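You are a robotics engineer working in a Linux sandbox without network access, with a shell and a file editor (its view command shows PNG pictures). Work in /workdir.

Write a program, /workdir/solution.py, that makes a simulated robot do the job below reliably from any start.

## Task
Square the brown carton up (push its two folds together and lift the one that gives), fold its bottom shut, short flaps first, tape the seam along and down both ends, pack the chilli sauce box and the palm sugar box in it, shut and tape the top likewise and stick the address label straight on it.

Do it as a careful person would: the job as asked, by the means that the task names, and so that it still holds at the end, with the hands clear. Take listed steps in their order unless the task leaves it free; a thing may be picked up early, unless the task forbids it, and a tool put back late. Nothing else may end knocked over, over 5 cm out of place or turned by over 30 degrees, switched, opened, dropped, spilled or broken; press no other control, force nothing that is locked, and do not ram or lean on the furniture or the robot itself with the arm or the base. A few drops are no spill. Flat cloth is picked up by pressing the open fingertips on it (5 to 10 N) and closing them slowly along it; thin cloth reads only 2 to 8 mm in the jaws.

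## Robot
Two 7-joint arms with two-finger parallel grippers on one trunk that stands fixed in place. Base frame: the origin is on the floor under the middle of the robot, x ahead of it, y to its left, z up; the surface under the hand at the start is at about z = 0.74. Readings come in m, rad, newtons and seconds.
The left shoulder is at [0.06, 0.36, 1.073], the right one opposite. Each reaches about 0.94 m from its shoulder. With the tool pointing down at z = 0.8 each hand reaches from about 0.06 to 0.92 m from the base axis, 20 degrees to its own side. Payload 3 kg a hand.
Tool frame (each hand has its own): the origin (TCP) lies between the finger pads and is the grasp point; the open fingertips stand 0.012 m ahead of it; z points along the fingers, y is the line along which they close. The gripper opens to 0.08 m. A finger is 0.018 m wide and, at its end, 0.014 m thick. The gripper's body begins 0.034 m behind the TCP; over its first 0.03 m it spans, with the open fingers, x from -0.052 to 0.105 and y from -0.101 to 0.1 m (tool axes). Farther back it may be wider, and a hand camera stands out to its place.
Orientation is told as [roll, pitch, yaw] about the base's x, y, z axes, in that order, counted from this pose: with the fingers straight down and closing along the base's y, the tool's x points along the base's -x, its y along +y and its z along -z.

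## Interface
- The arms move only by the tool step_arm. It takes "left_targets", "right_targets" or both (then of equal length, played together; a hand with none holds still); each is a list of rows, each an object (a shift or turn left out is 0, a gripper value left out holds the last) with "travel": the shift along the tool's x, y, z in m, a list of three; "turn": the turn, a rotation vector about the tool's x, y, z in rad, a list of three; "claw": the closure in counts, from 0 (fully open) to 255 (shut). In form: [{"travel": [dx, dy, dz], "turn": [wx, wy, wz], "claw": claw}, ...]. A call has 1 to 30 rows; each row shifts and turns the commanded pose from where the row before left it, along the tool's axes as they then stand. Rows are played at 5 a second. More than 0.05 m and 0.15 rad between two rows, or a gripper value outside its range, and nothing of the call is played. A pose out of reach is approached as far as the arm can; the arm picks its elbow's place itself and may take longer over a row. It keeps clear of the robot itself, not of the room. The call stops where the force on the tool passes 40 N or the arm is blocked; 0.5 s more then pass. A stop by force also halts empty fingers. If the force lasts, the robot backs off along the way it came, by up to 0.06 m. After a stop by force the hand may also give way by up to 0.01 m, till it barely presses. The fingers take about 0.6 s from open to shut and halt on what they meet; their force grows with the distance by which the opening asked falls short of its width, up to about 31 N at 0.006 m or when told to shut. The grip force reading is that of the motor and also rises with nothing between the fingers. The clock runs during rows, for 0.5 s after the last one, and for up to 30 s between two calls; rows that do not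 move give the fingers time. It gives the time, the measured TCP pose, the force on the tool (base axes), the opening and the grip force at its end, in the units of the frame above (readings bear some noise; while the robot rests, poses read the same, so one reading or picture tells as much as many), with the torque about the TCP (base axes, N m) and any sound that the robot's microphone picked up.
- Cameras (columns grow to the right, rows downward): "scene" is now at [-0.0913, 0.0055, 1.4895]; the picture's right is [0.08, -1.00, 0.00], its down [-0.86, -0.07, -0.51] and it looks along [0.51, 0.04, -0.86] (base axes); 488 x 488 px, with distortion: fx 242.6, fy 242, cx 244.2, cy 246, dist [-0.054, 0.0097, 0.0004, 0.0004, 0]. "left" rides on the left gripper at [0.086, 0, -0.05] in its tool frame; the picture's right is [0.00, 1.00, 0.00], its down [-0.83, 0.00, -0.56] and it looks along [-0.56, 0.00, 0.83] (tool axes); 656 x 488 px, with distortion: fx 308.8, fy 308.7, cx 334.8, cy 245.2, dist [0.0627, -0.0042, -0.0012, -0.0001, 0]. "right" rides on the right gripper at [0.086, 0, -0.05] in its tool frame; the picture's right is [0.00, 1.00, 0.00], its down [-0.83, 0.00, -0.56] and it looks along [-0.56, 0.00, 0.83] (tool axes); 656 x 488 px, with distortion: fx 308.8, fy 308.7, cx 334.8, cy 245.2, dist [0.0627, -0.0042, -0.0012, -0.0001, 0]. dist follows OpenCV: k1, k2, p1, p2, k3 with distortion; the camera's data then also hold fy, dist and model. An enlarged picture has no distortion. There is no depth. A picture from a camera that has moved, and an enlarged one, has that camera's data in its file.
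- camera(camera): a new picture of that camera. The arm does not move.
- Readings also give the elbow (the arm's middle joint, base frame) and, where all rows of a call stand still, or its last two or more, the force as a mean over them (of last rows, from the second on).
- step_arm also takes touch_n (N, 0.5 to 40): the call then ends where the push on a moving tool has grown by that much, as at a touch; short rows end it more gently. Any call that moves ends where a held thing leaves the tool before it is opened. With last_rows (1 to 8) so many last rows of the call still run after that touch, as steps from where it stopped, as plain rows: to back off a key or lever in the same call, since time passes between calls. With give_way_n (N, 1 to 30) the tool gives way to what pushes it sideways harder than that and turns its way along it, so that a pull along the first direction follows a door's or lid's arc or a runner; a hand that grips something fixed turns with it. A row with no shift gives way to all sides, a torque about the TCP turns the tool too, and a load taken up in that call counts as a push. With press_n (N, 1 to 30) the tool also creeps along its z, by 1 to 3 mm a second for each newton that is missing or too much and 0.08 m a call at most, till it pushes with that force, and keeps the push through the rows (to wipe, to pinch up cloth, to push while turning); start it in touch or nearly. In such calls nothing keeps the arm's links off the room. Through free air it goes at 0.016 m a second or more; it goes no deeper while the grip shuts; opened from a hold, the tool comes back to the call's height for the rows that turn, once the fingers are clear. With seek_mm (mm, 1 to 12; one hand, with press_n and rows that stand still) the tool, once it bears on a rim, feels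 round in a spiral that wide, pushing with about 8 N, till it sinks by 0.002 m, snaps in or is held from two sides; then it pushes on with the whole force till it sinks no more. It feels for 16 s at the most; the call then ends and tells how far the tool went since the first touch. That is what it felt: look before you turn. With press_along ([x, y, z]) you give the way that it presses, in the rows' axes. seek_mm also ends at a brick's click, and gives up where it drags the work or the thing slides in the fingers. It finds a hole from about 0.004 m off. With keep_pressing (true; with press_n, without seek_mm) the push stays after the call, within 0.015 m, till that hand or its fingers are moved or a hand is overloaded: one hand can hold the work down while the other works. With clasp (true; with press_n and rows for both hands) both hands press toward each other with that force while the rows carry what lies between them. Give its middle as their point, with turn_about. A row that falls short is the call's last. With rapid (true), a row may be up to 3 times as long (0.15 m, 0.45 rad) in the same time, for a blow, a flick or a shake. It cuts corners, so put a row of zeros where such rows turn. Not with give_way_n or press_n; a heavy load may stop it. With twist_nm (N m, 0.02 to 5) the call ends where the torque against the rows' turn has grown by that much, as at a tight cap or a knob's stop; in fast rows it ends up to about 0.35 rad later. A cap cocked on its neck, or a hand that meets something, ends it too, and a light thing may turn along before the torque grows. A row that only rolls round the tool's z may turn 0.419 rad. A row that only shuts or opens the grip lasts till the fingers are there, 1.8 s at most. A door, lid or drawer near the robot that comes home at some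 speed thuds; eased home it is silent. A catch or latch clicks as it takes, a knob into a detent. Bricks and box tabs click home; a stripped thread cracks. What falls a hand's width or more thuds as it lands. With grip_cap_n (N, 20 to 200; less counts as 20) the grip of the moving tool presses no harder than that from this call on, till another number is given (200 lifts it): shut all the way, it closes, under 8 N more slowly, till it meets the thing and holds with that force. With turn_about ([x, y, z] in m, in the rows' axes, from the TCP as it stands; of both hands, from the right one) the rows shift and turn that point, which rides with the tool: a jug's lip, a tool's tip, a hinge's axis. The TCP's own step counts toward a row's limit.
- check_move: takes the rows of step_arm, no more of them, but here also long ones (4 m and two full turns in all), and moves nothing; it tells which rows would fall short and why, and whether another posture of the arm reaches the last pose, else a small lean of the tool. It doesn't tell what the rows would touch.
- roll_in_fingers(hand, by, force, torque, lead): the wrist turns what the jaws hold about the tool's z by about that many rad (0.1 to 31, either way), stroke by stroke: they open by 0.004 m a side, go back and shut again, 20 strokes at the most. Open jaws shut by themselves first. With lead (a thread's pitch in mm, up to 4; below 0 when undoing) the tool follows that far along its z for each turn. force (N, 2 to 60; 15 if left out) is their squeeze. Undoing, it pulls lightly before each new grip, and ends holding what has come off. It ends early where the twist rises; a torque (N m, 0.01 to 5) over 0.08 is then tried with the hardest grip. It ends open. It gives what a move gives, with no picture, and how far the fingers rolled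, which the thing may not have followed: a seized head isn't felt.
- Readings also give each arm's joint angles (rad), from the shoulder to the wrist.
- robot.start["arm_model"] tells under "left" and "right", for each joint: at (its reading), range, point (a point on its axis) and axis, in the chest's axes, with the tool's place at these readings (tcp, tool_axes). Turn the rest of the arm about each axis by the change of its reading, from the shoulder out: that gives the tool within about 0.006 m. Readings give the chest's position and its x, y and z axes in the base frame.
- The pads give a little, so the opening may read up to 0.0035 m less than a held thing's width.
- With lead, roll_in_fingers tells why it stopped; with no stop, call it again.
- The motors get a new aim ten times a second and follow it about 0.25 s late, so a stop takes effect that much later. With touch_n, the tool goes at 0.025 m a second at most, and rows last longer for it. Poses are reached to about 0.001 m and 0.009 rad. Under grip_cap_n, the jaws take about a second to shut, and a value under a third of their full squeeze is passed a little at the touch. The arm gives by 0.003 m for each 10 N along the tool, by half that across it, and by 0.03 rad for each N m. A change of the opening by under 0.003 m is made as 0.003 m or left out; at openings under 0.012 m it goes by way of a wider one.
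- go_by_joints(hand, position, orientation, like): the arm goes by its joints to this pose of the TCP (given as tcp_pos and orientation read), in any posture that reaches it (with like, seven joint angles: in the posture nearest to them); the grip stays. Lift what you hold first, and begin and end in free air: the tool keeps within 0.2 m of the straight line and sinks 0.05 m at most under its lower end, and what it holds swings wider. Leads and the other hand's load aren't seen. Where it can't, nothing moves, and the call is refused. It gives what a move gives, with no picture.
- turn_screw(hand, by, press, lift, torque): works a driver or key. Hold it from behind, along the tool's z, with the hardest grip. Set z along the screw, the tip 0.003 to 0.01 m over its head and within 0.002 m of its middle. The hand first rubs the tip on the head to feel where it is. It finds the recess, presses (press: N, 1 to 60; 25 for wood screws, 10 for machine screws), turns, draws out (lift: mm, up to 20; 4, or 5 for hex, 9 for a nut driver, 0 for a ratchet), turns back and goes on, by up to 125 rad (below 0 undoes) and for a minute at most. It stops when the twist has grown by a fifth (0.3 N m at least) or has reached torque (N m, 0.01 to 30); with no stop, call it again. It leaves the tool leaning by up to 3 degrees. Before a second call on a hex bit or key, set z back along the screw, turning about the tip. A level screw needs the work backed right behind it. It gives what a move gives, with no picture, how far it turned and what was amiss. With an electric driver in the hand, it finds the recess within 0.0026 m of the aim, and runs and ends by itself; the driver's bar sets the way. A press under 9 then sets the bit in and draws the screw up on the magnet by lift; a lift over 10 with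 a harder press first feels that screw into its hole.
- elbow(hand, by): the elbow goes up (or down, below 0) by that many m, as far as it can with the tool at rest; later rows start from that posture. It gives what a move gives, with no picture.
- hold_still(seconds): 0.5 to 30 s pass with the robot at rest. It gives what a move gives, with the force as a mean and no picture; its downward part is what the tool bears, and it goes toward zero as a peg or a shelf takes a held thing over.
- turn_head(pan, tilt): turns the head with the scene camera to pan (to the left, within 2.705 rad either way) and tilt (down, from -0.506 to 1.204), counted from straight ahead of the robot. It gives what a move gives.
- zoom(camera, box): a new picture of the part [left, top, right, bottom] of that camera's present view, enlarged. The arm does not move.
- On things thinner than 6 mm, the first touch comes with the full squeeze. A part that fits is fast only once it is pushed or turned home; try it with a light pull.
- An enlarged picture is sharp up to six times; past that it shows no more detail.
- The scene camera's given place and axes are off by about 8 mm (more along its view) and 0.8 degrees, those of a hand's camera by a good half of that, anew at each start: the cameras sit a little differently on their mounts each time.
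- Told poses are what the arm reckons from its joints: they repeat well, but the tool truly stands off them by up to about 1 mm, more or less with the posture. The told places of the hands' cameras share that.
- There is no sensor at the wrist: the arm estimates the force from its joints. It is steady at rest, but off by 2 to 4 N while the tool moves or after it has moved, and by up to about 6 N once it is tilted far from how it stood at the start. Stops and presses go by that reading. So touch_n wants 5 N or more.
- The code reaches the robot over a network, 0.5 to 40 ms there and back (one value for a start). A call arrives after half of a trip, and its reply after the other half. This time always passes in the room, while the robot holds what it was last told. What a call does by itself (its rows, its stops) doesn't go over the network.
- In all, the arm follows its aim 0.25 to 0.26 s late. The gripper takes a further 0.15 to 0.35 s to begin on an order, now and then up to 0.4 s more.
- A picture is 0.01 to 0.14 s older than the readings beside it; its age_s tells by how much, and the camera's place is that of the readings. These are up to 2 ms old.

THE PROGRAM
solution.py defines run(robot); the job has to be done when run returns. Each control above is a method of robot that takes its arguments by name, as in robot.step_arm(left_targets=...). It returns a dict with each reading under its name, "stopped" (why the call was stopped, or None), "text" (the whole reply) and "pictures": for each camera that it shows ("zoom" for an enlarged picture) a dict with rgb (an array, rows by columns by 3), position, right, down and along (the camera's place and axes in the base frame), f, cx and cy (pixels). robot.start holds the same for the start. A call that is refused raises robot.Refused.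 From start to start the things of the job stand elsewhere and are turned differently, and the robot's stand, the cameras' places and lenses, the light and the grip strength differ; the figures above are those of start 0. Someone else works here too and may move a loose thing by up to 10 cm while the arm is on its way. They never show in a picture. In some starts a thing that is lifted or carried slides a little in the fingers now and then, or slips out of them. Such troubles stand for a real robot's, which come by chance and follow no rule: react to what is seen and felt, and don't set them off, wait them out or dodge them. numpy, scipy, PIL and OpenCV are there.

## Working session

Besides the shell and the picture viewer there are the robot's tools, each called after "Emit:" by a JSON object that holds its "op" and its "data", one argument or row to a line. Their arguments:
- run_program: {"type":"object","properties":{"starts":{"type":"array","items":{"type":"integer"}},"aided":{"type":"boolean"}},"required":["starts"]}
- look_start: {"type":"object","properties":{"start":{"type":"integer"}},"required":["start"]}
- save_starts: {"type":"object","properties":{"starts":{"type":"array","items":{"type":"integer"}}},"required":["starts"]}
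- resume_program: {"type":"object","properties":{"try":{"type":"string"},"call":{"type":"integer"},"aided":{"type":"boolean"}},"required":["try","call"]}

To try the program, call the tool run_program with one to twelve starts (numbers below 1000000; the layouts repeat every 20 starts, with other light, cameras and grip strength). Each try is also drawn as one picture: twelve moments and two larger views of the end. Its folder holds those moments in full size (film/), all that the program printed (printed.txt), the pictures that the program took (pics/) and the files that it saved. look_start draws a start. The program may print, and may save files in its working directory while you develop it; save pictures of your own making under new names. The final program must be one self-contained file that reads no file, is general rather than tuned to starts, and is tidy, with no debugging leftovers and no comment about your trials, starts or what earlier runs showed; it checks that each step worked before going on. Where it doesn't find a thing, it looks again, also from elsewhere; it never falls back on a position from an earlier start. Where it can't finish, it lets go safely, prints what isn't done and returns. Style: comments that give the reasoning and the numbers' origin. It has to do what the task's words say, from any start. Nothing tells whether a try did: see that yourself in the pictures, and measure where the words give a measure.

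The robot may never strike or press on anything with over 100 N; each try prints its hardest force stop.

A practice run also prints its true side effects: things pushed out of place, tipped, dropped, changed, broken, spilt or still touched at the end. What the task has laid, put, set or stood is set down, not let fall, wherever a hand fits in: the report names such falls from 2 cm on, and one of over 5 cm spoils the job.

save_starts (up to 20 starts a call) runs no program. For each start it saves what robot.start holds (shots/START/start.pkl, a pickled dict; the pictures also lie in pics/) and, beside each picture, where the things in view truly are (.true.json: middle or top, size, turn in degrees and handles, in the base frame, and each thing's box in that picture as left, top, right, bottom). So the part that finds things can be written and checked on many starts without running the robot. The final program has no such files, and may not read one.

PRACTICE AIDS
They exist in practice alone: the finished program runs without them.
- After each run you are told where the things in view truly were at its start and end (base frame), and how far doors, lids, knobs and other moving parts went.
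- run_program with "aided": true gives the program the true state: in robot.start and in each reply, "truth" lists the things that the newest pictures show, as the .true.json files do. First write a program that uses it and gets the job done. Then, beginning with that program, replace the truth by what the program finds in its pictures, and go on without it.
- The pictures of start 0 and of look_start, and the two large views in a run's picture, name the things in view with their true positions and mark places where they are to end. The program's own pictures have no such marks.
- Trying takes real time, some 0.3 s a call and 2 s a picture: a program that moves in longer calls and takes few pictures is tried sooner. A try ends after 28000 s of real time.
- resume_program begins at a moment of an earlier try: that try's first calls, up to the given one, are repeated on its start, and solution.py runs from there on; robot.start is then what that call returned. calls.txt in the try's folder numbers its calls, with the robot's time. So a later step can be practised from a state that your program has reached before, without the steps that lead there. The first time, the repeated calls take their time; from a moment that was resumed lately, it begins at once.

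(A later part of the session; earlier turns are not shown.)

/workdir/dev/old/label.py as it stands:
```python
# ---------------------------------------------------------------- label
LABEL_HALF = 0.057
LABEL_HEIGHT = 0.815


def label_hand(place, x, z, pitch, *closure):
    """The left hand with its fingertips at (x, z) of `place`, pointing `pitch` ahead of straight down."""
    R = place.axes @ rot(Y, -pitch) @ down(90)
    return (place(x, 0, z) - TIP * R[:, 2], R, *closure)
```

```bash
cd /workdir/dev; cat eyes.py boxes.py label.py plan.py shapes.py
```

```text
# ---------------------------------------------------------------- finding things
SHOULDER = {"left": np.array([0.06, 0.36, 0]), "right": np.array([0.06, -0.36, 0])}


class Thing:
    """A loose thing: its shape, the headings that it can be told at and, if given, a plainer shape to search for."""

    def __init__(self, name, shape, yaws, rough=None):
        self.name, self.shape, self.yaws, self.rough = name, shape, yaws, rough or shape
        self.place = None

    def footprint(self):
        return footprint(self.shape, self.place)


class Eyes:
    def __init__(self, robot, arms):
        self.robot, self.arms = robot, arms
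        self.mounts = {camera: np.zeros(6) for camera in ("scene", *HANDS)}
        robot.turn_head(pan=-0.2, tilt=0.85)  # has the whole reach of both arms in view
        self.scene = self.look("scene")
        self.front, self.left = table_edges(self.scene)

    def look(self, camera):
        return Picture(self.robot.camera(camera=camera)["pictures"][camera], self.mounts[camera])

    def close_up(self, shape, place, margin=0.04):
        """An enlarged picture of the shape from the head, which stays as it is."""
        corners = place.points(np.vstack([corners for corners, _ in shape]))
        pixels = self.scene.project(corners)
        half = min(np.ptp(pixels, axis=0).max() / 2 + margin * self.scene.scale(corners).max(), self.scene.size.min() / 2)
        middle = np.clip((pixels.min(0) + pixels.max(0)) / 2, half, self.scene.size - half)
        box = [int(v) for v in (*(middle - half), *(middle + half))]
        return Picture(self.robot.zoom(camera="scene", box=box)["pictures"]["zoom"], self.mounts["scene"])

    def look_down(self, hand, target, yaw, height=1.02):
        """The hand's picture from above, with `target` in its middle, as far as the arm's reach allows."""
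        # The camera stands 0.086 behind the TCP and looks 34 degrees ahead.
        p = at_height(target, 0) - rot(Z, yaw) @ X * (0.6 * (height + 0.05 - TABLE) - 0.086)
        out = p - SHOULDER[hand]
        p = SHOULDER[hand] + out * min(1, 0.72 / np.linalg.norm(out))
        self.arms.go(hand, (at_height(p, height), down(yaw)))
        return self.look(hand)

    def find(self, thing, hands=HANDS):
        """Search the whole table from the head, and failing that with the cameras of these (free) hands."""
        def pictures():
            yield self.look("scene")
            for hand in hands:
                for y in (0, 0.3):
                    yield self.look_down(hand, SHOULDER[hand] * (0, 0.7 - y / 0.36, 0) + X * (self.front + 0.2), 0, 1.12)
                self.arms.withdraw(hand)

        for picture in pictures():
            score, place = search(picture, thing.rough, (self.front, self.front + 0.55), (self.left - 1.2, self.left), thing.yaws)
            if score > 0.25:
                from_head = picture.mount is self.mounts["scene"]
                place, share = fit([self.close_up(thing.shape, place) if from_head else picture], thing.shape, place)
                if share > 0.4:
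                    self.arms.withdraw(*hands)
                    thing.place = place
                    return place
        raise Trouble(f"the {thing.name} is not to be seen")

    def calibrate(self, flat):
        """Find how the three cameras sit on their mounts, from five views of the flat carton."""
        def view(camera, picture):
            near = [place.origin[i] + np.array([-0.05, 0.05]) for i in (0, 1)]
            seen = search(picture, flat.rough, *near, place.yaw + np.arange(-3, 4, 3))[1]
            return camera, picture, fit([picture], flat.shape, seen)[0]

        for _ in range(3):
            place = self.find(flat)
            views = [view("scene", self.close_up(flat.shape, place))]
            for hand, side in zip(HANDS, (1, -1)):
                for y, yaw in ((0.05, 90), (0.17, 10)):
                    views.append(view(hand, self.look_down(hand, place(0, side * y, 0), place.yaw - side * yaw)))
                self.arms.withdraw(hand)
            flat.place, share = adjust(views, flat.shape, place)
            # The views only agree if the carton lay still all the while.
            self.scene = self.look("scene")
            if share > 0.6 and fit([self.close_up(flat.shape, place)], flat.shape, flat.place)[0].near(flat.place, 0.003, 1):
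                self.front, self.left = table_edges(self.scene)
                return
            for mount in self.mounts.values():
                mount[:] = 0
        raise Trouble("the cameras do not agree on where the carton lies")

    def approach(self, hand, thing, look):
        """Bring the hand over the thing, which may have been moved meanwhile; `look` goes there and takes the picture."""
        for _ in range(4):
            place, share = fit([look(thing.place)], thing.shape, thing.place)
            if share > 0.5 and place.near(thing.place, 0.015, 8):
                thing.place = place
                return place
            self.arms.withdraw(hand)
            self.find(thing, [hand])
        raise Trouble(f"the {thing.name} is not where the head sees it")

    def locate(self, shape, place, state):
        """Check that the carton has this shape and stands near `place`; gives its exact place."""
        picture = self.close_up(shape, place, 0.06)
        for guess in (place, search(picture, shape, *[place.origin[i] + np.array([-0.1, 0.1]) for i in (0, 1)],
                                    place.yaw + np.arange(-30, 31, 3))[1]):
            seen, share = fit([picture], shape, guess, (0.02, 0.012, 0.006, 0.004))
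            if share > 0.5:
                return seen
        raise Trouble(f"the carton is not {state}")
# ---------------------------------------------------------------- boxes
class Box(Thing):
    def __init__(self, name, size, colour):
        super().__init__(name, box_shape(size, colour), range(-90, 90, 5))
        self.size, self.colour = size, colour


def grip_box(arms, eyes, box, depth):
    """Take the box across its width with the left hand, the TCP `depth` under its top."""
    def over(place, height):
        # Of the two headings, the one that leaves the wrist room to turn toward the carton.
        return place(0, 0, TABLE + box.size[2] + height), down(wrap(place.yaw + 30, 180) - 30)

    def look(place):
        arms.go("left", [raised(over(place, 0), 0.18, OPEN), over(place, 0.08)])
        return eyes.look("left")

    for _ in range(3):
        place = eyes.approach("left", box, look)
        arms.go("left", over(place, 0.025))
        if (not arms.go("left", over(place, -depth), step=0.005, touch_n=12)
                and abs(arms.grip("left", SHUT) - box.size[1]) < 0.004):
            return
        arms.grip("left", OPEN)
        arms.withdraw("left")
        eyes.find(box, ["left"])
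    raise Trouble(f"the {box.name} does not come between the fingers")


def check_held(arms, box):
    if arms.width("left") < box.size[1] / 2:
        raise Slipped(f"the {box.name} slipped")


def park_box(arms, eyes, box, spot):
    grip_box(arms, eyes, box, 0.012)
    p, R = arms.aim["left"]
    q, S = spot(0, 0, p[2]), down(wrap(spot.yaw + 30, 180) - 30)
    arms.go("left", [(p + 0.09 * Z, R), (q + 0.09 * Z, S), (q + 0.015 * Z, S)], step=0.03)  # just over the feeder's top
    check_held(arms, box)
    arms.go("left", (q - 0.002 * Z, S), step=0.002, touch_n=6)
    arms.grip("left", claw(box.size[1] + 0.016))
    arms.withdraw("left")


def pack_box(arms, eyes, box, carton, side, roll, height):
    """Set the box along the far (`side` 1) or the near wall (-1), with the TCP going down to `height`.

    The hand's body is wider than the carton, so the box is held by its very top, and the hand is
    rolled by `roll` degrees to lift that side of its body over the spread flap.
    """
    grip_box(arms, eyes, box, 0.004)
    p, R = arms.aim["left"]
    level, rolled = carton.axes @ down(-90), carton.axes @ rot(Y, -side * roll) @ down(-90)
    q = carton(side * 0.028, -0.02, height)
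    arms.go("left", [(at_height(p, 1.02), R), (carton(0, -0.02, 1.02), level), (carton(0.01 * side, -0.02, 0.92), level),
                     (at_height(q, 0.88), rolled), (q + 0.025 * Z, rolled)], step=0.03)
    check_held(arms, box)
    arms.go("left", (q, rolled), step=0.003, touch_n=6)
    arms.grip("left", claw(box.size[1] + 0.008))
    arms.shift("left", carton.axes @ (-0.005 * side, 0, 0.03), step=0.006)
    arms.go("left", [(carton(0, -0.02, 0.92), level), (carton(0, -0.02, 1.02), level)])


def packed(eyes, box, carton):
    """Whether the box's colour fills a good part of the size of its top inside the carton, seen from the left hand."""
    picture = eyes.look("left")
    inside = carton.points(grid(np.arange(-0.08, 0.08, CELL), np.arange(-0.115, 0.115, CELL), TABLE + 0.006 + box.size[2]))
    return picture.read(picture.shows(box.colour), picture.project(inside)).sum() * CELL ** 2 > 0.3 * box.size[0] * box.size[1]
# ---------------------------------------------------------------- label
# The label lies on the feeder at z = 0.815 and stands 24 mm out over its front.
LABEL_POSTURE = (0.9, 0.5, -1.2, 2.2, 0.9, 0.4, -2.2)


def label_hand(place, x, z, pitch, *closure):
    """The left hand with its fingertips at (x, z) of `place`, pointing `pitch` ahead of straight down."""
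    R = place.axes @ rot(Y, -pitch) @ down(90)
    return (place(x, 0, z) - TIP * R[:, 2], R, *closure)


def take_label(arms, eyes, label):
    """Pinch the free end, and peel the rest off by drawing it up and over."""
    place = eyes.approach("left", label, lambda place: eyes.look_down("left", place.origin, place.yaw, 0.98))
    arms.swing("left", label_hand(place, -0.12, 0.93, 45), LABEL_POSTURE)
    arms.go("left", label_hand(place, -0.075, 0.83, 45, claw(0.036)), step=0.02)
    arms.go("left", [label_hand(place, x, z, 45) for x, z in ((-0.06, 0.815), (-0.039, 0.815), (-0.037, 0.824))], step=0.005)
    arms.grip("left", SHUT)
    arms.rest()
    arms.go("left", [label_hand(place, *point) for point in
                     ((-0.033, 0.835, 35), (-0.01, 0.865, 20), (0.03, 0.905, 10), (0.03, 0.975, 10))], step=0.01)


def lay_label(arms, spot, top):
    """Set the hanging end on the carton and draw the hand back and down, so that the label rolls out over `spot`."""
    arms.go("left", [label_hand(spot, -0.05, 1.0, 20), label_hand(spot, 0.002, top + 0.09, 35)], step=0.02)
    arms.go("left", [label_hand(spot, x, top + z, 35) for x, z in
                     ((0.002, 0.076), (-0.012, 0.06), (-0.024, 0.04), (-0.0305, 0.018))], step=0.004)
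    arms.grip("left", claw(0.014))
    arms.go("left", [label_hand(spot, -0.05, top + 0.025, 35), label_hand(spot, -0.08, top + 0.04, 35)], step=0.005)


def press_label(arms, spot, top):
    """Dab it down from end to end with two spread fingertips, 2.5 mm deep for about 8 N."""
    R = spot.axes @ down()
    for x in (0.045, 0.022, 0, -0.022, -0.045):
        pose = (spot(x, 0, top + TIP), R)
        arms.go("left", [raised(pose, 0.02, claw(0.03)), raised(pose, 0.005)], step=0.02)
        arms.go("left", [raised(pose, -0.0025)] * 3 + [raised(pose, 0.005)], step=0.003)
# ---------------------------------------------------------------- room on the table
def patch(xs, ys):
    return block(xs, ys, (TABLE,))[[0, 2, 3, 1]]


def footprint(shape, place):
    """The shape's parts seen from above, as convex polygons."""
    return [place.points(corners[hull(corners[:, :2])]) for corners, _ in shape]


def gap(these, those):
    """The least room between two lists of convex polygons (below 0: they overlap)."""
    def apart(a, b):
        sides = np.roll(a, -1, 0) - a
        outward = np.column_stack([sides[:, 1], -sides[:, 0]]) / np.linalg.norm(sides, axis=1)[:, None]
        return ((b @ outward.T).min(0) - (a * outward).sum(1)).max()

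    return min(max(apart(a[:, :2], b[:, :2]), apart(b[:, :2], a[:, :2])) for a in these for b in those)


# What the carton, the hands and the left wrist sweep round the work place, lower than the other things' tops.
WORK_ROOM = [patch((-0.15, 0.15), (-0.295, 0.25)), patch((-0.105, 0.105), (-0.345, 0.31))]
WRIST_ROOM = [patch((-0.06, 0.1), (0.31, 0.46))]
# What the left hand and its camera sweep before the label, in the label's place.
LABEL_ROOM = [patch((-0.2, 0), (-0.115, 0.05))]


def placed(place, polygons):
    return [place.points(polygon) for polygon in polygons]


def choose_work_place(front, fixed):
    """Near the table's front edge, and as near as `fixed` things allow to where both arms have most range in their joints."""
    def cost(place):
        room = gap(placed(place, WORK_ROOM + WRIST_ROOM), fixed)
        return abs(place.origin[0] - 0.5) + abs(place.origin[1] + 0.08) + 0.004 * abs(place.yaw - 15) + 20 * max(0.015 - room, 0)

    # The standing carton's near corner lies 0.12 before its middle.
    return min((Place(front + x, y, yaw) for x in (0.135, 0.15) for y in np.arange(-0.34, 0.02, 0.01) for yaw in (5, 10, 15, 20)), key=cost)


def choose_parking(box, taken, others, front, left):
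    """The nearest spot at the table's left end that is clear of `taken` and leaves room for the fingers beside the `others`."""
    def cost(place):
        foot, fingers = footprint(box.shape, place), [place.points(patch((-0.02, 0.02), (-0.06, 0.06)))]
        room = min(gap(foot, taken + others), gap(fingers, others) + 0.01, foot[0][:, 0].min() - front, left - foot[0][:, 1].max())
        return np.linalg.norm(place.origin - box.place.origin) + 0.001 * abs(place.yaw + 45) + 20 * max(0.025 - room, 0)

    return min((Place(front + x, left - y, yaw) for x in np.arange(0.04, 0.35, 0.015) for y in np.arange(0.04, 0.25, 0.015)
                for yaw in (-90, -60, -30, 0, 15)), key=cost)
# ---------------------------------------------------------------- the things' shapes, measured in pictures
def box_shape(size, colour):
    return [(block((-size[0] / 2, size[0] / 2), (-size[1] / 2, size[1] / 2), (TABLE, TABLE + size[2])), colour)]


def panel(half, ys):
    """A part of the flat carton's upper face, which rises by 6 mm from the left fold to the crease."""
    return np.array([(x, y, np.interp(y, (0.035, 0.205), (0.754, 0.748))) for x in (-half, half) for y in ys]), "lit brown"


# The flat carton's place is the middle of its outline: a long and a short panel with their flaps, and the walls.
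FLAT = [panel(0.137, (-0.2025, 0.0325)), panel(0.133, (0.0375, 0.2025)), panel(0.0505, (-0.2042, 0.035, 0.2042))]
FLAT_ROUGH = [panel(0.135, (-0.204, 0.204))]
CHILLI, SUGAR = (0.165, 0.055, 0.07), (0.14, 0.052, 0.05)
GUN = [(block((-0.153, -0.024), (-0.028, -0.006), (0.754, 0.784)), "red"), (disc(0.037, 0.010, 0.053, (0.745, 0.793)), "brown")]
# The feeder is told in its label's place; it shows as a dark rim round three sides of the label.
FEEDER = [(block((-0.033, 0.085), (-0.06, 0.06), (TABLE, 0.815)), "dark")]
LABEL = [(block((-0.057, 0.057), (-0.038, 0.038), (0.815,)), "white")]
LABEL_ROUGH = LABEL + [(block(xs, ys, (0.815,)), "dark") for xs, ys in (
    ((-0.03, 0.08), (-0.058, -0.04)), ((-0.03, 0.08), (0.04, 0.058)), ((0.06, 0.083), (-0.058, 0.058)))]
```

```bash
cd /workdir/dev; cat sight.py; cat ../runs/079_start24/trace.txt | cut -c1-230
```

```text
# ---------------------------------------------------------------- pictures
# Hue is the angle of (log R/G, log G/B) against the grey table, in degrees.
HUES = {"red": (-45, 28), "brown": (33, 68), "lit brown": (33, 68), "yellow": (66, 120)}
CELL = 0.004


class Picture:
    """A camera's picture; `mount` is the shift (m) and turn (rad) of the true camera against the told one."""

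    def __init__(self, data, mount):
        self.mount = mount
        self.position = np.array(data["position"])
        self.axes = np.column_stack([data[axis] for axis in ("right", "down", "along")])
        self.focal = np.array([data["f"], data.get("fy", data["f"])])
        self.middle = np.array([data["cx"], data["cy"]])
        self.lens = data.get("dist", np.zeros(4))[:4]
        self.size = np.array(data["rgb"].shape[1::-1])
        rgb = cv2.GaussianBlur(data["rgb"].astype(np.float32), (0, 0), 0.7) + 4
        self.chroma = -np.diff(np.log(rgb), axis=2)
        self.warmth = (rgb[..., 0] - rgb[..., 2]) / (rgb[..., 0] + rgb[..., 2])
        self.light = rgb.mean(2)
        self.glare = np.clip((self.light - 170) / 50, 0, 1)
        # Colours are told against the table, which fills the plainer half of the space before the robot.
        pixels = self.project(grid(np.arange(0.4, 0.85, 0.01), np.arange(-0.75, 0.35, 0.01), TABLE))
        pixels = pixels[self.holds(pixels)].astype(int)
        chroma, light = self.chroma[pixels[:, 1], pixels[:, 0]], self.light[pixels[:, 1], pixels[:, 0]]
        plain = np.argsort(chroma.sum(1))[:len(pixels) // 2]
        self.grey, self.table_light = (np.median(chroma[plain], 0), np.median(light[plain])) if len(plain) else (0, 128)
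        self.grey_warmth = np.tanh(np.sum(self.grey) / 2)

    def project(self, points):
        p = ((points - self.position) @ self.axes - self.mount[:3]) @ Rotation.from_rotvec(self.mount[3:]).as_matrix()
        depth = np.maximum(p[..., 2], 0.01)
        x, y = p[..., 0] / depth, p[..., 1] / depth
        k1, k2, p1, p2 = self.lens
        r2 = np.minimum(x * x + y * y, 4)
        bulge = 1 + k1 * r2 + k2 * r2 * r2
        return self.middle + self.focal * np.stack([x * bulge + 2 * p1 * x * y + p2 * (r2 + 2 * x * x),
                                                    y * bulge + 2 * p2 * x * y + p1 * (r2 + 2 * y * y)], -1)

    def scale(self, points):
        """Pixels per metre at these points."""
        return self.focal[0] / np.maximum((points - self.position) @ self.axes[:, 2], 0.01)

    def holds(self, pixels):
        return np.all((pixels >= 1) & (pixels < self.size - 2), -1)

    def read(self, image, pixels):
        return ndimage.map_coordinates(image, [pixels[..., 1], pixels[..., 0]], order=1, mode="nearest")

    def shows(self, colour):
        """Where the picture has this colour, from 0 to 1; glare on the glossy things leaves only a tint."""
        if colour == "dark":
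            return np.clip(3.5 - 4 * self.light / self.table_light, 0, 1)
        if colour == "white":
            return np.clip(self.light / self.table_light - 0.7, 0, 1)
        a, b = np.moveaxis(self.chroma - self.grey, 2, 0)
        hue, (low, high) = np.degrees(np.arctan2(b, a)), HUES[colour]
        depth = np.hypot(a, b) * (1 if "brown" in colour else 1 + 2 * self.glare)
        return np.clip((depth - 0.14) / 0.12, 0, 1) * ((hue > low) & (hue < high))

    def profiles(self, colour, lines):
        """Along lines of pixels that run out of a thing: a measure that falls by about 1 at its edge."""
        light, warmth = self.read(self.light, lines), self.read(self.warmth, lines) - self.grey_warmth
        if colour == "white":
            return 2 * light / light.max(1, keepdims=True)
        if colour == "lit brown":  # only the upper face counts, not the shaded board below it
            return 4 * warmth * light / light.max(1, keepdims=True)
        if colour == "brown":
            return 4 * warmth
        # The boxes' white print and stripes belong to them too.
        return np.clip(np.maximum(3 * warmth, 2.5 * np.log(light / light[:, -1:]) - 0.2), 0, 1)


def grid(xs, ys, z):
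    return np.stack(np.broadcast_arrays(xs[:, None], ys[None, :], z), -1)


def block(xs, ys, zs):
    return np.array([(x, y, z) for x in xs for y in ys for z in zs])


def disc(x, y, radius, zs):
    return np.array([(x + radius * cos(a), y + radius * sin(a), z) for a in range(0, 360, 15) for z in zs])


def hull(points):
    """Indices of the convex outline of points in a plane, counter-clockwise."""
    return cv2.convexHull(np.float32(points), returnPoints=False)[:, 0]


def depth_in(polygon, points):
    """How far the points lie inside a convex, counter-clockwise polygon (below 0: outside)."""
    sides = np.roll(polygon, -1, 0) - polygon
    inward = np.column_stack([-sides[:, 1], sides[:, 0]]) / np.linalg.norm(sides, axis=1)[:, None]
    return (points @ inward.T - (polygon * inward).sum(1)).min(-1)


# A shape is a list of convex parts (corners, colour) in its own place; a part without a colour only hides others.

def search(picture, shape, xs, ys, yaws):
    """The place where the shape's colours stand out best from what is round them, and a score up to 1."""
    reach = int(max(np.abs(corners[:, :2]).max() for corners, _ in shape) * 1.42 / CELL) + 5
    xs, ys = (np.arange(low - reach * CELL, high + reach * CELL, CELL) for low, high in (xs, ys))
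    solids = []
    for corners, colour in shape:
        if colour:
            # A cell is filled if the colour shows at both the part's foot and its top above that cell.
            image = picture.shows(colour)
            levels = [picture.project(grid(xs, ys, z)) for z in (corners[:, 2].min(), corners[:, 2].max())]
            solid = np.min([picture.read(image, px) * picture.holds(px) for px in levels], 0)
            solids.append((corners[hull(corners[:, :2])], np.float32(solid)))
    cells = grid(*[np.arange(-reach, reach + 1) * CELL] * 2, 0)
    best = (-np.inf, None)
    for yaw in yaws:
        score = 0
        for foot, solid in solids:
            depth = depth_in(foot[:, :2], (cells @ rot(Z, yaw))[..., :2])
            inside, ring = depth > 0.001, (depth < -0.004) & (depth > -0.016)
            score += cv2.matchTemplate(solid, np.float32(inside / inside.sum() - ring / ring.sum()), cv2.TM_CCORR)
        i, j = np.unravel_index(score.argmax(), score.shape)
        if score[i, j] / len(solids) > best[0]:
            best = (score[i, j] / len(solids), Place(xs[i + reach], ys[j + reach], yaw))
    return best


def outline(picture, shape, place):
    """Points 4 mm apart on the shape's outline in the picture, their outward normals there and their colours."""
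    rings = []
    for corners, _ in shape:
        pixels = picture.project(place.points(corners))
        order = hull(pixels)
        rings.append((corners[order], pixels[order]))
    points, normals, colours = [], [], []
    for (corners, pixels), (_, colour) in zip(rings, shape):
        for a, b, side in zip(corners, np.roll(corners, -1, 0), np.roll(pixels, -1, 0) - pixels) if colour else ():
            count = round(np.linalg.norm(b - a) / CELL)
            if count < 2 or not side.any():
                continue
            along, normal = a + (b - a) * (np.arange(count)[:, None] + 0.5) / count, unit([side[1], -side[0]])
            seen, out = picture.project(place.points(along)), picture.scale(place.points(along))[:, None] * normal
            free = picture.holds(seen)
            for other in (ring for _, ring in rings if ring is not pixels):
                free &= (depth_in(other, seen + 0.0005 * out) < 0) & (depth_in(other, seen + 0.008 * out) < 0)
            points += list(along[free])
            normals += [normal] * free.sum()
            colours += [colour] * free.sum()
    return np.reshape(points, (-1, 3)), np.reshape(normals, (-1, 2)), np.array(colours)


class Edges:
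    """Where the picture has the steepest edge within `reach` (m) of each point of a shape's outline."""

    def __init__(self, picture, shape, place, reach):
        points, normals, colours = outline(picture, shape, place)
        self.picture, self.count = picture, len(points)
        pixels, scale = picture.project(place.points(points)), picture.scale(place.points(points))
        steps = np.linspace(-1.25, 1.25, 41) * np.maximum(reach * scale, 3)[:, None]
        lines = pixels[:, None] + steps[..., None] * normals[:, None]
        profile = np.zeros(steps.shape)
        for colour in set(colours):
            profile[colours == colour] = picture.profiles(colour, lines[colours == colour])
        fall = -ndimage.gaussian_filter1d(profile, 1.5, axis=1, order=1, mode="nearest")
        rows, peak = np.arange(len(points)), 4 + fall[:, 4:-4].argmax(1)
        before, top, after = (fall[rows, peak + i] for i in (-1, 0, 1))
        offset = steps[rows, peak] + (steps[:, 1] - steps[:, 0]) * (after - before) / np.maximum(2 * (2 * top - before - after), 1e-6)
        contrast = profile[rows, np.maximum(peak - 8, 0)] - profile[rows, np.minimum(peak + 8, 40)]
        found = (contrast > 0.2) & (top >= before) & (top >= after)
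        self.points, self.normals, self.scale = points[found], normals[found], scale[found]
        self.pixels = (pixels + offset[:, None] * normals)[found]

    def misses(self, place):
        """How far (m) the outline at this place lies from the edges found."""
        return ((self.picture.project(place.points(self.points)) - self.pixels) * self.normals).sum(1) / self.scale


def fit(pictures, shape, place, reaches=(0.012, 0.006, 0.004)):
    """Move the shape onto its edges in the pictures; also gives the share of the outline that then lies on one."""
    for reach in reaches:
        edges = [Edges(picture, shape, place, reach) for picture in pictures]

        def misses(change):
            # The weak pull toward the start settles what the edges leave open.
            return np.concatenate([e.misses(place.changed(*change)) for e in edges] + [change * (0.03, 0.03, 0.0001)])

        result = optimize.least_squares(misses, np.zeros(3), loss="cauchy", f_scale=reach / 4, x_scale=(0.001, 0.001, 0.5))
        place = place.changed(*result.x)
    return place, np.sum(np.abs(result.fun[:-3]) < 0.0025) / max(sum(e.count for e in edges), 20)


def adjust(views, shape, place):
    """Find the cameras' mounts, and with them the shape's true place, from views (camera, picture, place seen)."""
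    cameras = {camera: picture.mount for camera, picture, _ in views}
    # The stated errors of the mounts (8 mm and 0.8 degrees; hands: 0.6 of that) weigh against edges good to 3 mm,
    # since the points along one edge err together.
    spread = np.concatenate([np.repeat((0.008, 0.014), 3) * (1 if camera == "scene" else 0.6) for camera in cameras])
    edges = [Edges(picture, shape, seen, 0.01) for _, picture, seen in views]
    values = np.concatenate([[*place.origin[:2], place.yaw], *cameras.values()])

    def misses(values):
        for mount, part in zip(cameras.values(), values[3:].reshape(-1, 6)):
            mount[:] = part
        return np.concatenate([e.misses(Place(*values[:3])) for e in edges] + [0.003 * values[3:] / spread])

    for reach in (0.01, 0.005, 0.004):
        values = optimize.least_squares(misses, values, loss="soft_l1", f_scale=reach / 4, x_scale="jac").x
        misses(values)
        edges = [Edges(picture, shape, Place(*values[:3]), max(reach / 2, 0.004)) for _, picture, _ in views]
    return Place(*values[:3]), min(np.sum(np.abs(e.misses(Place(*values[:3]))) < 0.0025) / max(e.count, 20) for e in edges)


def table_edges(picture):
    """x of the table's front edge, where it gets darker, and y of its left one, where the grey gives way to wood."""
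    xs, ys = np.arange(0.15, 0.65, 0.002), np.arange(-0.45, 0.2, 0.005)
    light = np.log(np.median(picture.read(picture.light, picture.project(grid(xs, ys, TABLE))), 1))
    # Before the top's edge come 15 mm of its shaded side, then the darker floor.
    front = xs[20 + np.argmax(2 * light[22:] - light[18:-4] - light[:-22] - np.abs(light[22:] - np.log(picture.table_light)))]
    xs, ys = front + np.arange(0.03, 0.35, 0.005), np.arange(0, 0.75, 0.002)
    warm = picture.read(picture.warmth, picture.project(grid(xs, ys, TABLE))) > picture.grey_warmth + 0.1
    return front, ys[np.cumsum(warm.mean(0) - 0.6).argmin()] - 0.01
92 83 turn  __init__:536 
93 camera  __init__:537 scene
# STEP 1 square the carton up call 93
94 86 step  square_up:708 l[0.52  0.048 0.919] F[ 1.  1. -1.] w0.0603 q[ 0.4  0.3  0.2  2.1 -0.2  0.8 -0.6] r[ 0.634 -0.38   0.92 ] F[-1. -1. -1.] w0.0603 q[ 0.   0.3 -0.   2.1 -0.1  0.7 -1.8] 
95 88 step  square_up:708 l[0.52  0.048 0.775] F[-0. -0.  1.] w0.0603 q[ 0.4  0.6  0.2  2.1 -0.3  0.5 -0.5] r[ 0.633 -0.381  0.776] F[1. 1. 1.] w0.0603 q[ 0.   0.6 -0.1  2.1 -0.1  0.4 -1.8] 
96 89 step  square_up:708 l[0.52  0.048 0.754] F[0. 1. 1.] w0.0603 q[ 0.4  0.6  0.2  2.1 -0.3  0.5 -0.5] r[ 0.633 -0.381  0.754] F[-0. -1.  0.] w0.0603 q[ 0.   0.6 -0.1  2.1 -0.1  0.4 -1.8] 
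97 91 step  square_up:709 l[0.523 0.039 0.754] F[-4. 14.  5.] w0.0603 q[ 0.4  0.6  0.2  2.1 -0.3  0.5 -0.5] r[ 0.631 -0.373  0.754] F[  4. -14.  -0.] w0.0603 q[ 0.   0.6 -0.1  2.1 -0.1  0.4 -1.8] 
98 92 step  square_up:714 l[0.523 0.039 0.771] F[-2. 14. -2.] w0.0603 q[ 0.4  0.6  0.2  2.1 -0.3  0.6 -0.5] r[ 0.631 -0.373  0.754] F[  4. -14.  -1.] w0.0603 q[ 0.   0.6 -0.1  2.1 -0.1  0.4 -1.8] 
99 94 step  square_up:714 l[0.525 0.034 0.804] F[-2. 15.  1.] w0.0603 q[ 0.4  0.5  0.2  2.1 -0.2  0.5 -0.5] r[ 0.631 -0.374  0.754] F[  4. -14.  -1.] w0.0603 q[ 0.   0.6 -0.1  2.1 -0.1  0.4 -1.8] 
100 97 step  square_up:714 l[0.531 0.012 0.865] F[-4. 14.  4.] w0.0603 q[ 0.4  0.4  0.3  2.1 -0.2  0.7 -0.6] r[ 0.632 -0.377  0.754] F[  3. -14.  -1.] w0.0603 q[ 0.   0.6 -0.1  2.1 -0.1  0.4 -1.8] 
101 98 step  square_up:714 l[0.532 0.009 0.87 ] F[-3. 15.  6.] w0.0603 q[ 0.3  0.4  0.3  2.1 -0.1  0.6 -0.6] r[ 0.631 -0.373  0.789] F[  2. -12.   1.] w0.0603 q[-0.   0.5  0.   2.1 -0.   0.5 -1.8] 
102 100 step  square_up:714 l[0.532 0.008 0.872] F[-4. 14.  6.] w0.0603 q[ 0.3  0.4  0.3  2.1 -0.1  0.6 -0.6] r[ 0.628 -0.361  0.823] F[  2. -10.   2.] w0.0603 q[-0.1  0.5  0.1  2.1  0.   0.6 -1.9] 
103 102 step  square_up:714 l[0.532 0.009 0.871] F[-3. 13.  5.] w0.0603 q[ 0.3  0.4  0.3  2.1 -0.1  0.5 -0.6] r[ 0.625 -0.349  0.845] F[  2. -15.   6.] w0.0603 q[-0.1  0.4  0.1  2.1  0.1  0.6 -1.9] 
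104 103 step  square_up:714 l[0.533 0.006 0.875] F[-3. 14.  6.] w0.0603 q[ 0.3  0.4  0.4  2.2 -0.1  0.5 -0.7] r[ 0.622 -0.334  0.864] F[  2. -13.   7.] w0.0603 q[-0.1  0.4  0.1  2.2  0.1  0.6 -1.9] 
105 105 step  square_up:714 l[ 0.535 -0.001  0.885] F[-6. 18. 13.] w0.0603 q[ 0.2  0.4  0.4  2.2  0.   0.4 -0.7] r[ 0.616 -0.31   0.883] F[  2. -11.  10.] w0.0603 q[-0.   0.3  0.1  2.2  0.1  0.7 -1.8] 
106 106 step  square_up:714 l[ 0.536 -0.012  0.891] F[1. 2. 0.] w0.0605 q[ 0.1  0.4  0.5  2.2  0.1  0.3 -0.8] r[ 0.608 -0.283  0.894] F[-0. -3.  1.] w0.0603 q[-0.   0.3  0.1  2.2  0.1  0.7 -1.8] 
107 108 step  square_up:714 l[ 0.539 -0.02   0.899] F[-1.  2.  1.] w0.0603 q[-0.   0.4  0.7  2.2  0.3  0.2 -1. ] r[ 0.6   -0.253  0.906] F[-1. -1. -2.] w0.0603 q[ 0.   0.3  0.2  2.2  0.1  0.7 -1.7] 
108 110 step  square_up:714 l[ 0.541 -0.028  0.907] F[-3.  5.  2.] w0.0603 q[-0.3  0.6  1.   2.3  0.3  0.  -1.2] r[ 0.592 -0.224  0.912] F[-1. -7. -1.] w0.0603 q[ 0.1  0.2  0.2  2.2  0.1  0.7 -1.6] 
109 113 step  square_up:714 l[0.529 0.015 0.849] F[-0.  0.  1.] w0.0603 q[-0.4  0.7  1.   2.4  0.3 -0.1 -1.3] r[ 0.592 -0.223  0.914] F[ 1. -2. -1.] w0.0603 q[ 0.1  0.2  0.2  2.2  0.1  0.7 -1.7] 
110 115 step  square_up:714 l[0.523 0.038 0.801] F[-1. -0.  1.] w0.0603 q[-0.3  0.7  0.8  2.4  0.3 -0.1 -1.3] r[ 0.592 -0.221  0.916] F[ 0. -1. -0.] w0.0603 q[ 0.1  0.2  0.2  2.2  0.1  0.7 -1.6] 
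111 117 step  square_up:714 l[0.521 0.047 0.766] F[-1. -0.  2.] w0.0603 q[-0.2  0.8  0.7  2.3  0.3 -0.1 -1.3] r[ 0.591 -0.219  0.919] F[-0. -1. -1.] w0.0603 q[ 0.1  0.2  0.2  2.2  0.1  0.7 -1.6] 
112 119 step  square_up:716 l[0.513 0.077 0.846] F[-1.  0.  0.] w0.0603 q[-0.4  0.5  0.9  2.5  0.4  0.  -1.3] r[ 0.611 -0.296  0.92 ] F[-1.  1. -0.] w0.0603 q[-0.   0.2  0.1  2.2  0.1  0.7 -1.8] 
113 121 step see_carton withdraw:217 l[0.514 0.075 1.051] F[-1. -0.  1.] w0.0603 q[-1.6  0.3  2.1  2.4  0.2  0.5 -1. ] 
114 125 go_b see_carton withdraw:218 l[0.42  0.33  1.079] F[ 1.  2. -0.] w0.0603 q[ 0.  -0.6  0.   2.6  0.   1.1  0.1] 
115 126 step see_carton withdraw:217 r[ 0.611 -0.297  1.049] F[ 1. -0. -2.] w0.0603 q[-0.   0.1  0.1  2.1  0.1  1.  -1.8] 
116 129 go_b see_carton withdraw:218 r[ 0.45 -0.5   1.08] F[-0.  0. -0.] w0.0603 q[-0.2 -0.4 -0.2  2.5 -0.1  1.1 -0.3] 
117 zoom loc locate:618 scene
# locate opened carton (0.5637, -0.1091, 14.8 deg) err 2.1 -2.7 -0.2 0.53
118 132 go_b stand_bottom_up level_hands:737 l[0.518 0.066 1.05 ] F[-4. -1.  5.] w0.0603 q[ 0.2  0.   0.1  2.5  2.   1.3 -1. ] 
119 135 go_b stand_bottom_up level_hands:737 r[ 0.628 -0.351  1.05 ] F[-8. -2. -0.] w0.0603 q[-0.3  0.6 -0.1  1.6  1.2  2.1 -0.8] 
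120 136 step stand_bottom_up tip_over:748 l[0.526 0.037 0.876] F[-2. -2.  5.] w0.0453 q[ 0.2  0.5  0.1  2.3  2.1  1.4 -1.4] r[ 0.62  -0.323  0.875] F[-6. -1. -1.] w0.0451 q[-0.2  0.9 -0.1  1.6  1.2  1.9 -1. ] 
121 138 step stand_bottom_up tip_over:748 l[ 0.537 -0.004  0.876] F[-5.  8.  6.] w0.0449 q[ 0.2  0.6  0.2  2.3  2.2  1.3 -1.4] r[ 0.609 -0.282  0.877] F[-6. -9.  1.] w0.0455 q[-0.2  0.8 -0.1  1.7  1.2  1.9 -1. ] 
122 139 step stand_bottom_up tip_over:748 l[ 0.539 -0.005  0.876] F[-11.  19.  13.] w0.0442 q[ 0.2  0.6  0.2  2.3  2.2  1.3 -1.3] r[ 0.609 -0.279  0.878] F[ -2. -18.   4.] w0.0460 q[-0.2  0.8 -0.1  1.7  1.2  1.9 -1. ] 
123 143 step stand_bottom_up tip_over:757 l[0.563 0.063 0.891] F[-6.  6.  5.] w0.0453 q[0.  0.5 0.2 2.3 2.  1.3 0.3] r[ 0.632 -0.2    0.892] F[ -5. -10.  -0.] w0.0453 q[-0.   0.8 -0.1  1.7  1.3  1.8  0.6] 
124 145 step stand_bottom_up tip_over:758 l[0.564 0.063 0.875] F[-5.  6.  5.] w0.0453 q[0.  0.6 0.2 2.2 2.  1.3 0.2] r[ 0.633 -0.2    0.876] F[ -5. -10.   0.] w0.0453 q[-0.   0.9 -0.1  1.7  1.3  1.8  0.6] 
125 147 step stand_bottom_up tip_over:761 l[0.554 0.092 0.877] F[-3. -3.  3.] w0.0453 q[-0.   0.5  0.2  2.3  1.9  1.4  0.2] r[ 0.64  -0.229  0.876] F[-8. -2. -1.] w0.0451 q[-0.1  0.9 -0.1  1.6  1.3  1.8  0.6] 
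126 148 step see_carton withdraw:217 l[0.554 0.093 1.05 ] F[-4. -2.  2.] w0.0453 q[-0.   0.1  0.2  2.4  1.9  1.3  0.6] 
127 151 go_b see_carton withdraw:218 l[0.42 0.33 1.08] F[ 1. -0. -0.] w0.0453 q[ 0.  -0.6  0.   2.6  0.   1.1  0.1] 
128 153 step see_carton withdraw:217 r[ 0.64  -0.229  1.051] F[-6. -1. -1.] w0.0451 q[-0.1  0.5 -0.1  1.7  1.3  1.9  0.8] 
129 155 go_b see_carton withdraw:218 r[ 0.45 -0.5   1.08] F[-1.  1. -0.] w0.0451 q[-0.2 -0.4 -0.1  2.5 -0.1  1.1 -0.3] 
130 zoom loc locate:618 scene
# locate standing on its flaps carton (0.5488, -0.0829, 14.6 deg) err 1.4 -1.9 -0.4 0.73
131 160 step  spread:836 l[ 0.444 -0.023  1.003] F[-1. -0.  0.] w0.0403 q[ 0.8 -0.   0.   2.4  0.8  0.4 -1.2] r[ 0.601 -0.072  1.002] F[-2. -0.  1.] w0.0000 q[ 0.4  0.4  0.   1.7  0.3  1.3 -2.3] 
132 161 step  spread:838 l[ 0.444 -0.023  1.003] F[-1.  0.  1.] w0.0031 q[ 0.8 -0.   0.   2.4  0.8  0.4 -1.2] 
133 165 step  spread:839 l[ 0.445 -0.022  1.003] F[2. 1. 2.] w0.0033 q[ 0.8 -0.1  0.   2.5  0.8  0.4 -1.2] r[ 0.696 -0.047  0.944] F[-4. -1.  3.] w0.0000 q[ 0.4  0.8  0.   1.2  0.3  1.4 -2.3] 
134 166 step  spread:840 l[ 0.444 -0.023  1.003] F[0. 1. 1.] w0.0031 q[ 0.8 -0.   0.   2.4  0.8  0.4 -1.2] r[ 0.664 -0.056  0.998] F[-1. -1. -1.] w0.0000 q[ 0.4  0.6  0.   1.4  0.3  1.4 -2.3] 
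135 168 step  spread:842 l[ 0.444 -0.023  1.003] F[0. 0. 1.] w0.0400 q[ 0.8 -0.   0.   2.4  0.8  0.4 -1.2] 
136 169 step  spread:843 l[ 0.444 -0.022  1.082] F[-0. -0.  2.] w0.0400 q[ 0.7 -0.2  0.   2.4  0.6  0.5 -1. ] r[ 0.665 -0.056  1.078] F[-0.  0. -1.] w0.0000 q[ 0.4  0.6  0.   1.2  0.2  1.6 -2.2] 
137 171 go_b see_carton withdraw:218 l[0.42  0.331 1.08 ] F[2. 2. 1.] w0.0400 q[ 0.  -0.6  0.   2.6  0.   1.1  0.1] 
138 174 go_b see_carton withdraw:218 r[ 0.45 -0.5   1.08] F[ 1. -1.  1.] w0.0000 q[-0.2 -0.4 -0.1  2.5 -0.1  1.1 -0.3] 
139 zoom loc locate:618 scene
# locate standing with its far flap spread carton (0.5520, -0.0842, 13.9 deg) err 1.5 -2.1 -1.1 0.74
# STEP 2 fold its bottom shut call 139
140 177 step  shut_flaps:855 r[ 0.45 -0.5   1.08] F[-0. -0. -1.] w0.0000 q[ 0.1 -0.4 -0.4  2.5 -0.2  1.1 -1.8] 
141 181 step  shut_flaps:856 l[0.526 0.069 0.987] F[-1. -1.  3.] w0.0000 q[ 1.3  0.1 -0.8  2.4  1.7  0.8 -2.3] r[ 0.609 -0.174  1.004] F[ 0. -1.  0.] w0.0801 q[ 0.5  0.2 -0.2  2.   0.   0.9 -3.1] 
142 183 step  shut_flaps:857 l[0.536 0.033 0.961] F[-4.  3. 14.] w0.0000 q[ 1.3  0.2 -0.8  2.3  1.9  0.9 -2.3] r[ 0.596 -0.119  0.997] F[ 1. -4.  0.] w0.0801 q[ 0.6  0.2 -0.1  2.   0.   0.9 -3. ] 
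143 186 step  shut_flaps:858 l[0.539 0.02  0.939] F[-3. -1.  5.] w0.0000 q[ 1.3  0.3 -0.8  2.3  1.9  0.9 -2.4] r[ 0.584 -0.075  0.938] F[-1. -2.  6.] w0.0801 q[ 0.6  0.3 -0.1  2.   0.1  0.8 -2.9] 
144 189 step  shut_flaps:867 l[ 0.402 -0.042  0.994] F[-1. -1.  2.] w0.0000 q[ 0.6  0.   0.3  2.2  2.9 -0.1 -2.9] 
145 193 step  shut_flaps:868 l[ 0.446 -0.032  1.   ] F[-6. -1.  5.] w0.0000 q[ 2.1  0.1 -1.2  2.3  2.   0.  -1.9] 
```

```bash
cd /workdir/dev; cat kin.py; cat dry.py; cat all.sh; cat lib.py; tail -5 ../runs/079_start24/calls.txt | cut -c1-400; cat ../runs/079_start24/printed.txt; ls ../runs/079_start24 ../runs/079_start24/film
```

```text
import numpy as np, pickle, sys
sys.path.insert(0,'/workdir/dev')
from base import *
class Arm:
    def __init__(s,m,chest=np.array([0,0,1.073])):
        s.q0=np.array(m['at']); s.lim=np.array(m['range']); s.pt=np.array(m['point'])+chest
        s.ax=np.array([unit(a) for a in m['axis']]); s.tcp=np.array(m['tcp'])+chest; s.R=np.array(m['tool_axes']).T
        u,_,v=np.linalg.svd(s.R); s.R=u@v
    def fk(s,q):
        R=np.eye(3);t=np.zeros(3);P=[];A=[]
        Rs=Rot.from_rotvec(s.ax*(q-s.q0)[:,None]).as_matrix()
        for i in range(7):
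            P.append(R@s.pt[i]+t);A.append(R@s.ax[i])
            t=t+R@(s.pt[i]-Rs[i]@s.pt[i]);R=R@Rs[i]
        return R@s.tcp+t,R@s.R,np.array(P),np.array(A)
    def ik(s,p,R,q,it=30,null=0.1):
        q=q.copy(); mid=s.lim.mean(1); half=(s.lim[:,1]-s.lim[:,0])/2
        for k in range(it):
            p0,Ra,P,A=s.fk(q)
            e=np.r_[p-p0,0.3*Rot.from_matrix(R@Ra.T).as_rotvec()]
            J=np.r_[np.cross(A,p0-P).T,0.3*A.T]
            Ji=J.T@np.linalg.inv(J@J.T+1e-4*np.eye(6))
            u=(q-mid)/half
            g=-null*u**5/half*(k<it-6)*3
            dq=Ji@e+(np.eye(7)-Ji@J)@g
            q=np.clip(q+dq*min(1,0.3/max(1e-9,np.abs(dq).max())),s.lim[:,0],s.lim[:,1])
            if k>8 and np.linalg.norm(e)<1e-4 and np.abs(dq).max()<2e-3: break
        p0,Ra,P,A=s.fk(q)
        return q,np.linalg.norm(p-p0)+0.3*Rot.from_matrix(R@Ra.T).magnitude()
    def margin(s,q): return np.minimum(q-s.lim[:,0],s.lim[:,1]-q)
    def path(s,way,q=None,verbose=False):
        q=s.q0.copy() if q is None else q; p0,Ra,_,_=s.fk(q); worst=0; mm=np.ones(7)*9; out=[]
        for p,R in [w[:2] for w in way]:
            rv=Rot.from_matrix(Ra.T@R).as_rotvec(); n=int(max(np.linalg.norm(p-p0)/0.06,np.linalg.norm(rv)/0.25))+1; w=0
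            for j in range(1,n+1):
                q,e=s.ik(p0+(p-p0)*j/n,Ra@Rot.from_rotvec(rv*j/n).as_matrix(),q); w=max(w,e); mm=np.minimum(mm,s.margin(q))
            p0,Ra=p,R; out.append((w,q.copy())); worst=max(worst,w)
            if verbose: print('  p',np.round(p,3),'err %.3f'%w,'q',np.round(q,2),'elbow',np.round(s.fk(q)[2][3],2))
        return worst,mm,out
D=pickle.load(open('/workdir/shots/4/start.pkl','rb'))
ARM={h:Arm(D['arm_model'][h]) for h in('left','right')}
"""kinematic dry run: python3 dry.py  (imports /workdir/solution.py; its dry(a,work) is played for several work places)"""
import sys,runpy,traceback; sys.path.insert(0,'/workdir/dev')
import numpy as np
from kin import ARM,Rot,R2rpy
def segd(a,b,c,d):
    t=np.linspace(0,1,8)[:,None]; P=a+t*(b-a); Q=c+t*(d-c)
    return np.linalg.norm(P[:,None]-Q[None],axis=2).min()
class Fake:
    def __init__(s):
        s.q={h:ARM[h].q0.copy() for h in ARM}; s.c={h:ARM[h].fk(s.q[h])[:2] for h in ARM}; s.log={}; s.w={h:.08 for h in ARM}; s.start=s.read()
    def read(s):
        r={'stopped':None,'text':'','t':0}
        for h in ARM:
            r.update({h+'_tcp_pos':s.c[h][0],h+'_orientation':R2rpy(s.c[h][1]),h+'_contact_force':[0,0,0],h+'_width':s.w[h],h+'_joint angles':s.q[h],h+'_elbow':ARM[h].fk(s.q[h])[2][3]})
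        return r
    def step_arm(s,left_targets=None,right_targets=None,**k):
        fr=[f for f in traceback.extract_stack() if f.filename.endswith('solution.py') and f.name not in('move','go','shift','grip')][-1]
        key=(fr.name,fr.lineno); T={'left':left_targets,'right':right_targets}
        n=len(left_targets or right_targets); acc=0
        for i in range(n):
            for h in ARM:
                if not T[h]: continue
                row=T[h][i]; p,R=s.c[h]
                tr,tu=np.array(row.get('travel',[0,0,0])),np.array(row.get('turn',[0,0,0.]))
                assert np.linalg.norm(tr)<=0.05 and np.linalg.norm(tu)<=0.15
                s.c[h]=(p+R@tr,R@Rot.from_rotvec(tu).as_matrix()); acc+=np.linalg.norm(tr)/0.05+np.linalg.norm(tu)/0.2
            if acc<1 and i<n-1: continue
            acc=0; L={}
            for h in ARM:
                if T[h]:
                    s.q[h],e=ARM[h].ik(*s.c[h],s.q[h],it=14,null=0.06); m=ARM[h].margin(s.q[h])
                    o=s.log.setdefault(key+(h,),[0,9,0,9,None]); o[0]=max(o[0],e)
                    if m.min()<o[1]: o[1]=m.min(); o[2]=m.argmin()+1; o[4]=s.q[h].copy()
                p,R,P,A=ARM[h].fk(s.q[h]); L[h]=[P[0],P[3],P[4],p-0.21*R[:,2],p-0.1*R[:,2]]
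            d=min(segd(L['left'][i],L['left'][i+1],L['right'][j],L['right'][j+1]) for i in range(4) for j in range(4))
            for h in ARM:
                if key+(h,) in s.log: s.log[key+(h,)][3]=min(s.log[key+(h,)][3],d)
        return s.read()
    def hold_still(s,**k): return s.read()
    def turn_head(s,**k): return s.read()
    def go_by_joints(s,hand,position,orientation,like=None):
        from base import rpy2R
        s.c[hand]=(np.array(position),rpy2R(orientation)); s.q[hand],e=ARM[hand].ik(*s.c[hand],np.array(like,float),it=60,null=0.0); 
        if e>1e-3: print('go_by_joints unreachable',e)
        return s.read()
def one(w):
    G=runpy.run_path('/workdir/solution.py'); g=G['dry'].__globals__
    for n in('show','pk','joints','snap','gk'): g[n]=lambda *a,**k:None
    f=Fake(); G['dry'](G['Arms'](f),G['Place'](*w)); out=[str(w)]
    for k,o in f.log.items():
        if o[0]>0.004 or o[1]<LIM or o[3]<0.15: out.append('   %s:%d %s err %.3f margin %.2f (q%d) gap %.2f q %s'%(*k,*o[:4],np.round(o[4],1)))
    return '\n'.join(out[:MAXN])
LIM=0.12; MAXN=7
if __name__=='__main__':
    from multiprocessing import Pool
    W=[eval(x) for x in sys.argv[1:]] or [(0.53,-0.08,15),(0.47,-0.08,15),(0.52,-0.25,15),(0.605,-0.11,15),(0.55,-0.25,15)]
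    for r in Pool(2).map(one,W): print(r)
#!/bin/bash
cd /workdir/dev; ./mk.sh core.py sight.py shapes.py plan.py eyes.py carton.py flaps.py gun.py boxes.py label.py job.py "$@"
import json,glob,pickle,sys,time
import numpy as np, cv2
from PIL import Image
def mods(*fs):
    G={}
    exec(compile('\n\n'.join(open('/workdir/dev/'+f).read() for f in fs),'mods','exec'),G); return G
def data(f):
    p=json.load(open(f.replace('.png','.json'))); p={k:(np.array(v,float) if isinstance(v,list) else v) for k,v in p.items()}
    p['rgb']=np.array(Image.open(f).convert('RGB')); return p
def things(pat): return {t['name']:t for f in sorted(glob.glob(pat))[::-1] for t in json.load(open(f))['things']}
def tile(ims,cols,out='/tmp/m.png'):
    h=max(i.shape[0] for i in ims); w=max(i.shape[1] for i in ims); ims=[np.pad(i,((0,h-i.shape[0]),(0,w-i.shape[1]),(0,0))) for i in ims]
    ims+=[ims[0]*0]*(-len(ims)%cols); Image.fromarray(np.vstack([np.hstack(ims[i:i+cols]) for i in range(0,len(ims),cols)])).save(out)
def draw(G,d,pic,shape,place,k=1,im=None,reach=0.004):
    if im is None: im=cv2.resize(d['rgb'],None,fx=k,fy=k,interpolation=cv2.INTER_CUBIC)
    P,_,_=G['outline'](pic,shape,place); e=G['Edges'](pic,shape,place,reach)
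    for px,c in((pic.project(place.points(P)),(0,255,255)),(e.pixels,(255,0,255))):
        for u in px: cv2.circle(im,tuple(int(v) for v in ((u+.5)*k-.5)*16),12,c,-1,cv2.LINE_AA,4)
    return im
141 180.8 s step_arm
142 183.1 s step_arm
143 186.1 s step_arm
144 188.9 s step_arm
145 193.2 s step_arm
TROUBLE call 145 left hand out of reach, approached as far as the arm can: row 8 (row 8: the arm would meet the other arm; short by 0.007 m and 0.0 rad) [('<lambda>', 1138), ('shut', 1192), ('shut_flaps', 868), ('go', 195), ('move', 162), ('take', 177)]
../runs/079_start24:
calls.txt
film
film.png
pics
printed.txt
solution.py
state1.pkl
state2.pkl
trace.txt
truth.pkl

../runs/079_start24/film:
00_82s.png
01_83s.png
02_97s.png
03_103s.png
04_110s.png
05_125s.png
06_132s.png
07_151s.png
08_160s.png
09_169s.png
10_193s.png
11_193s.png
```

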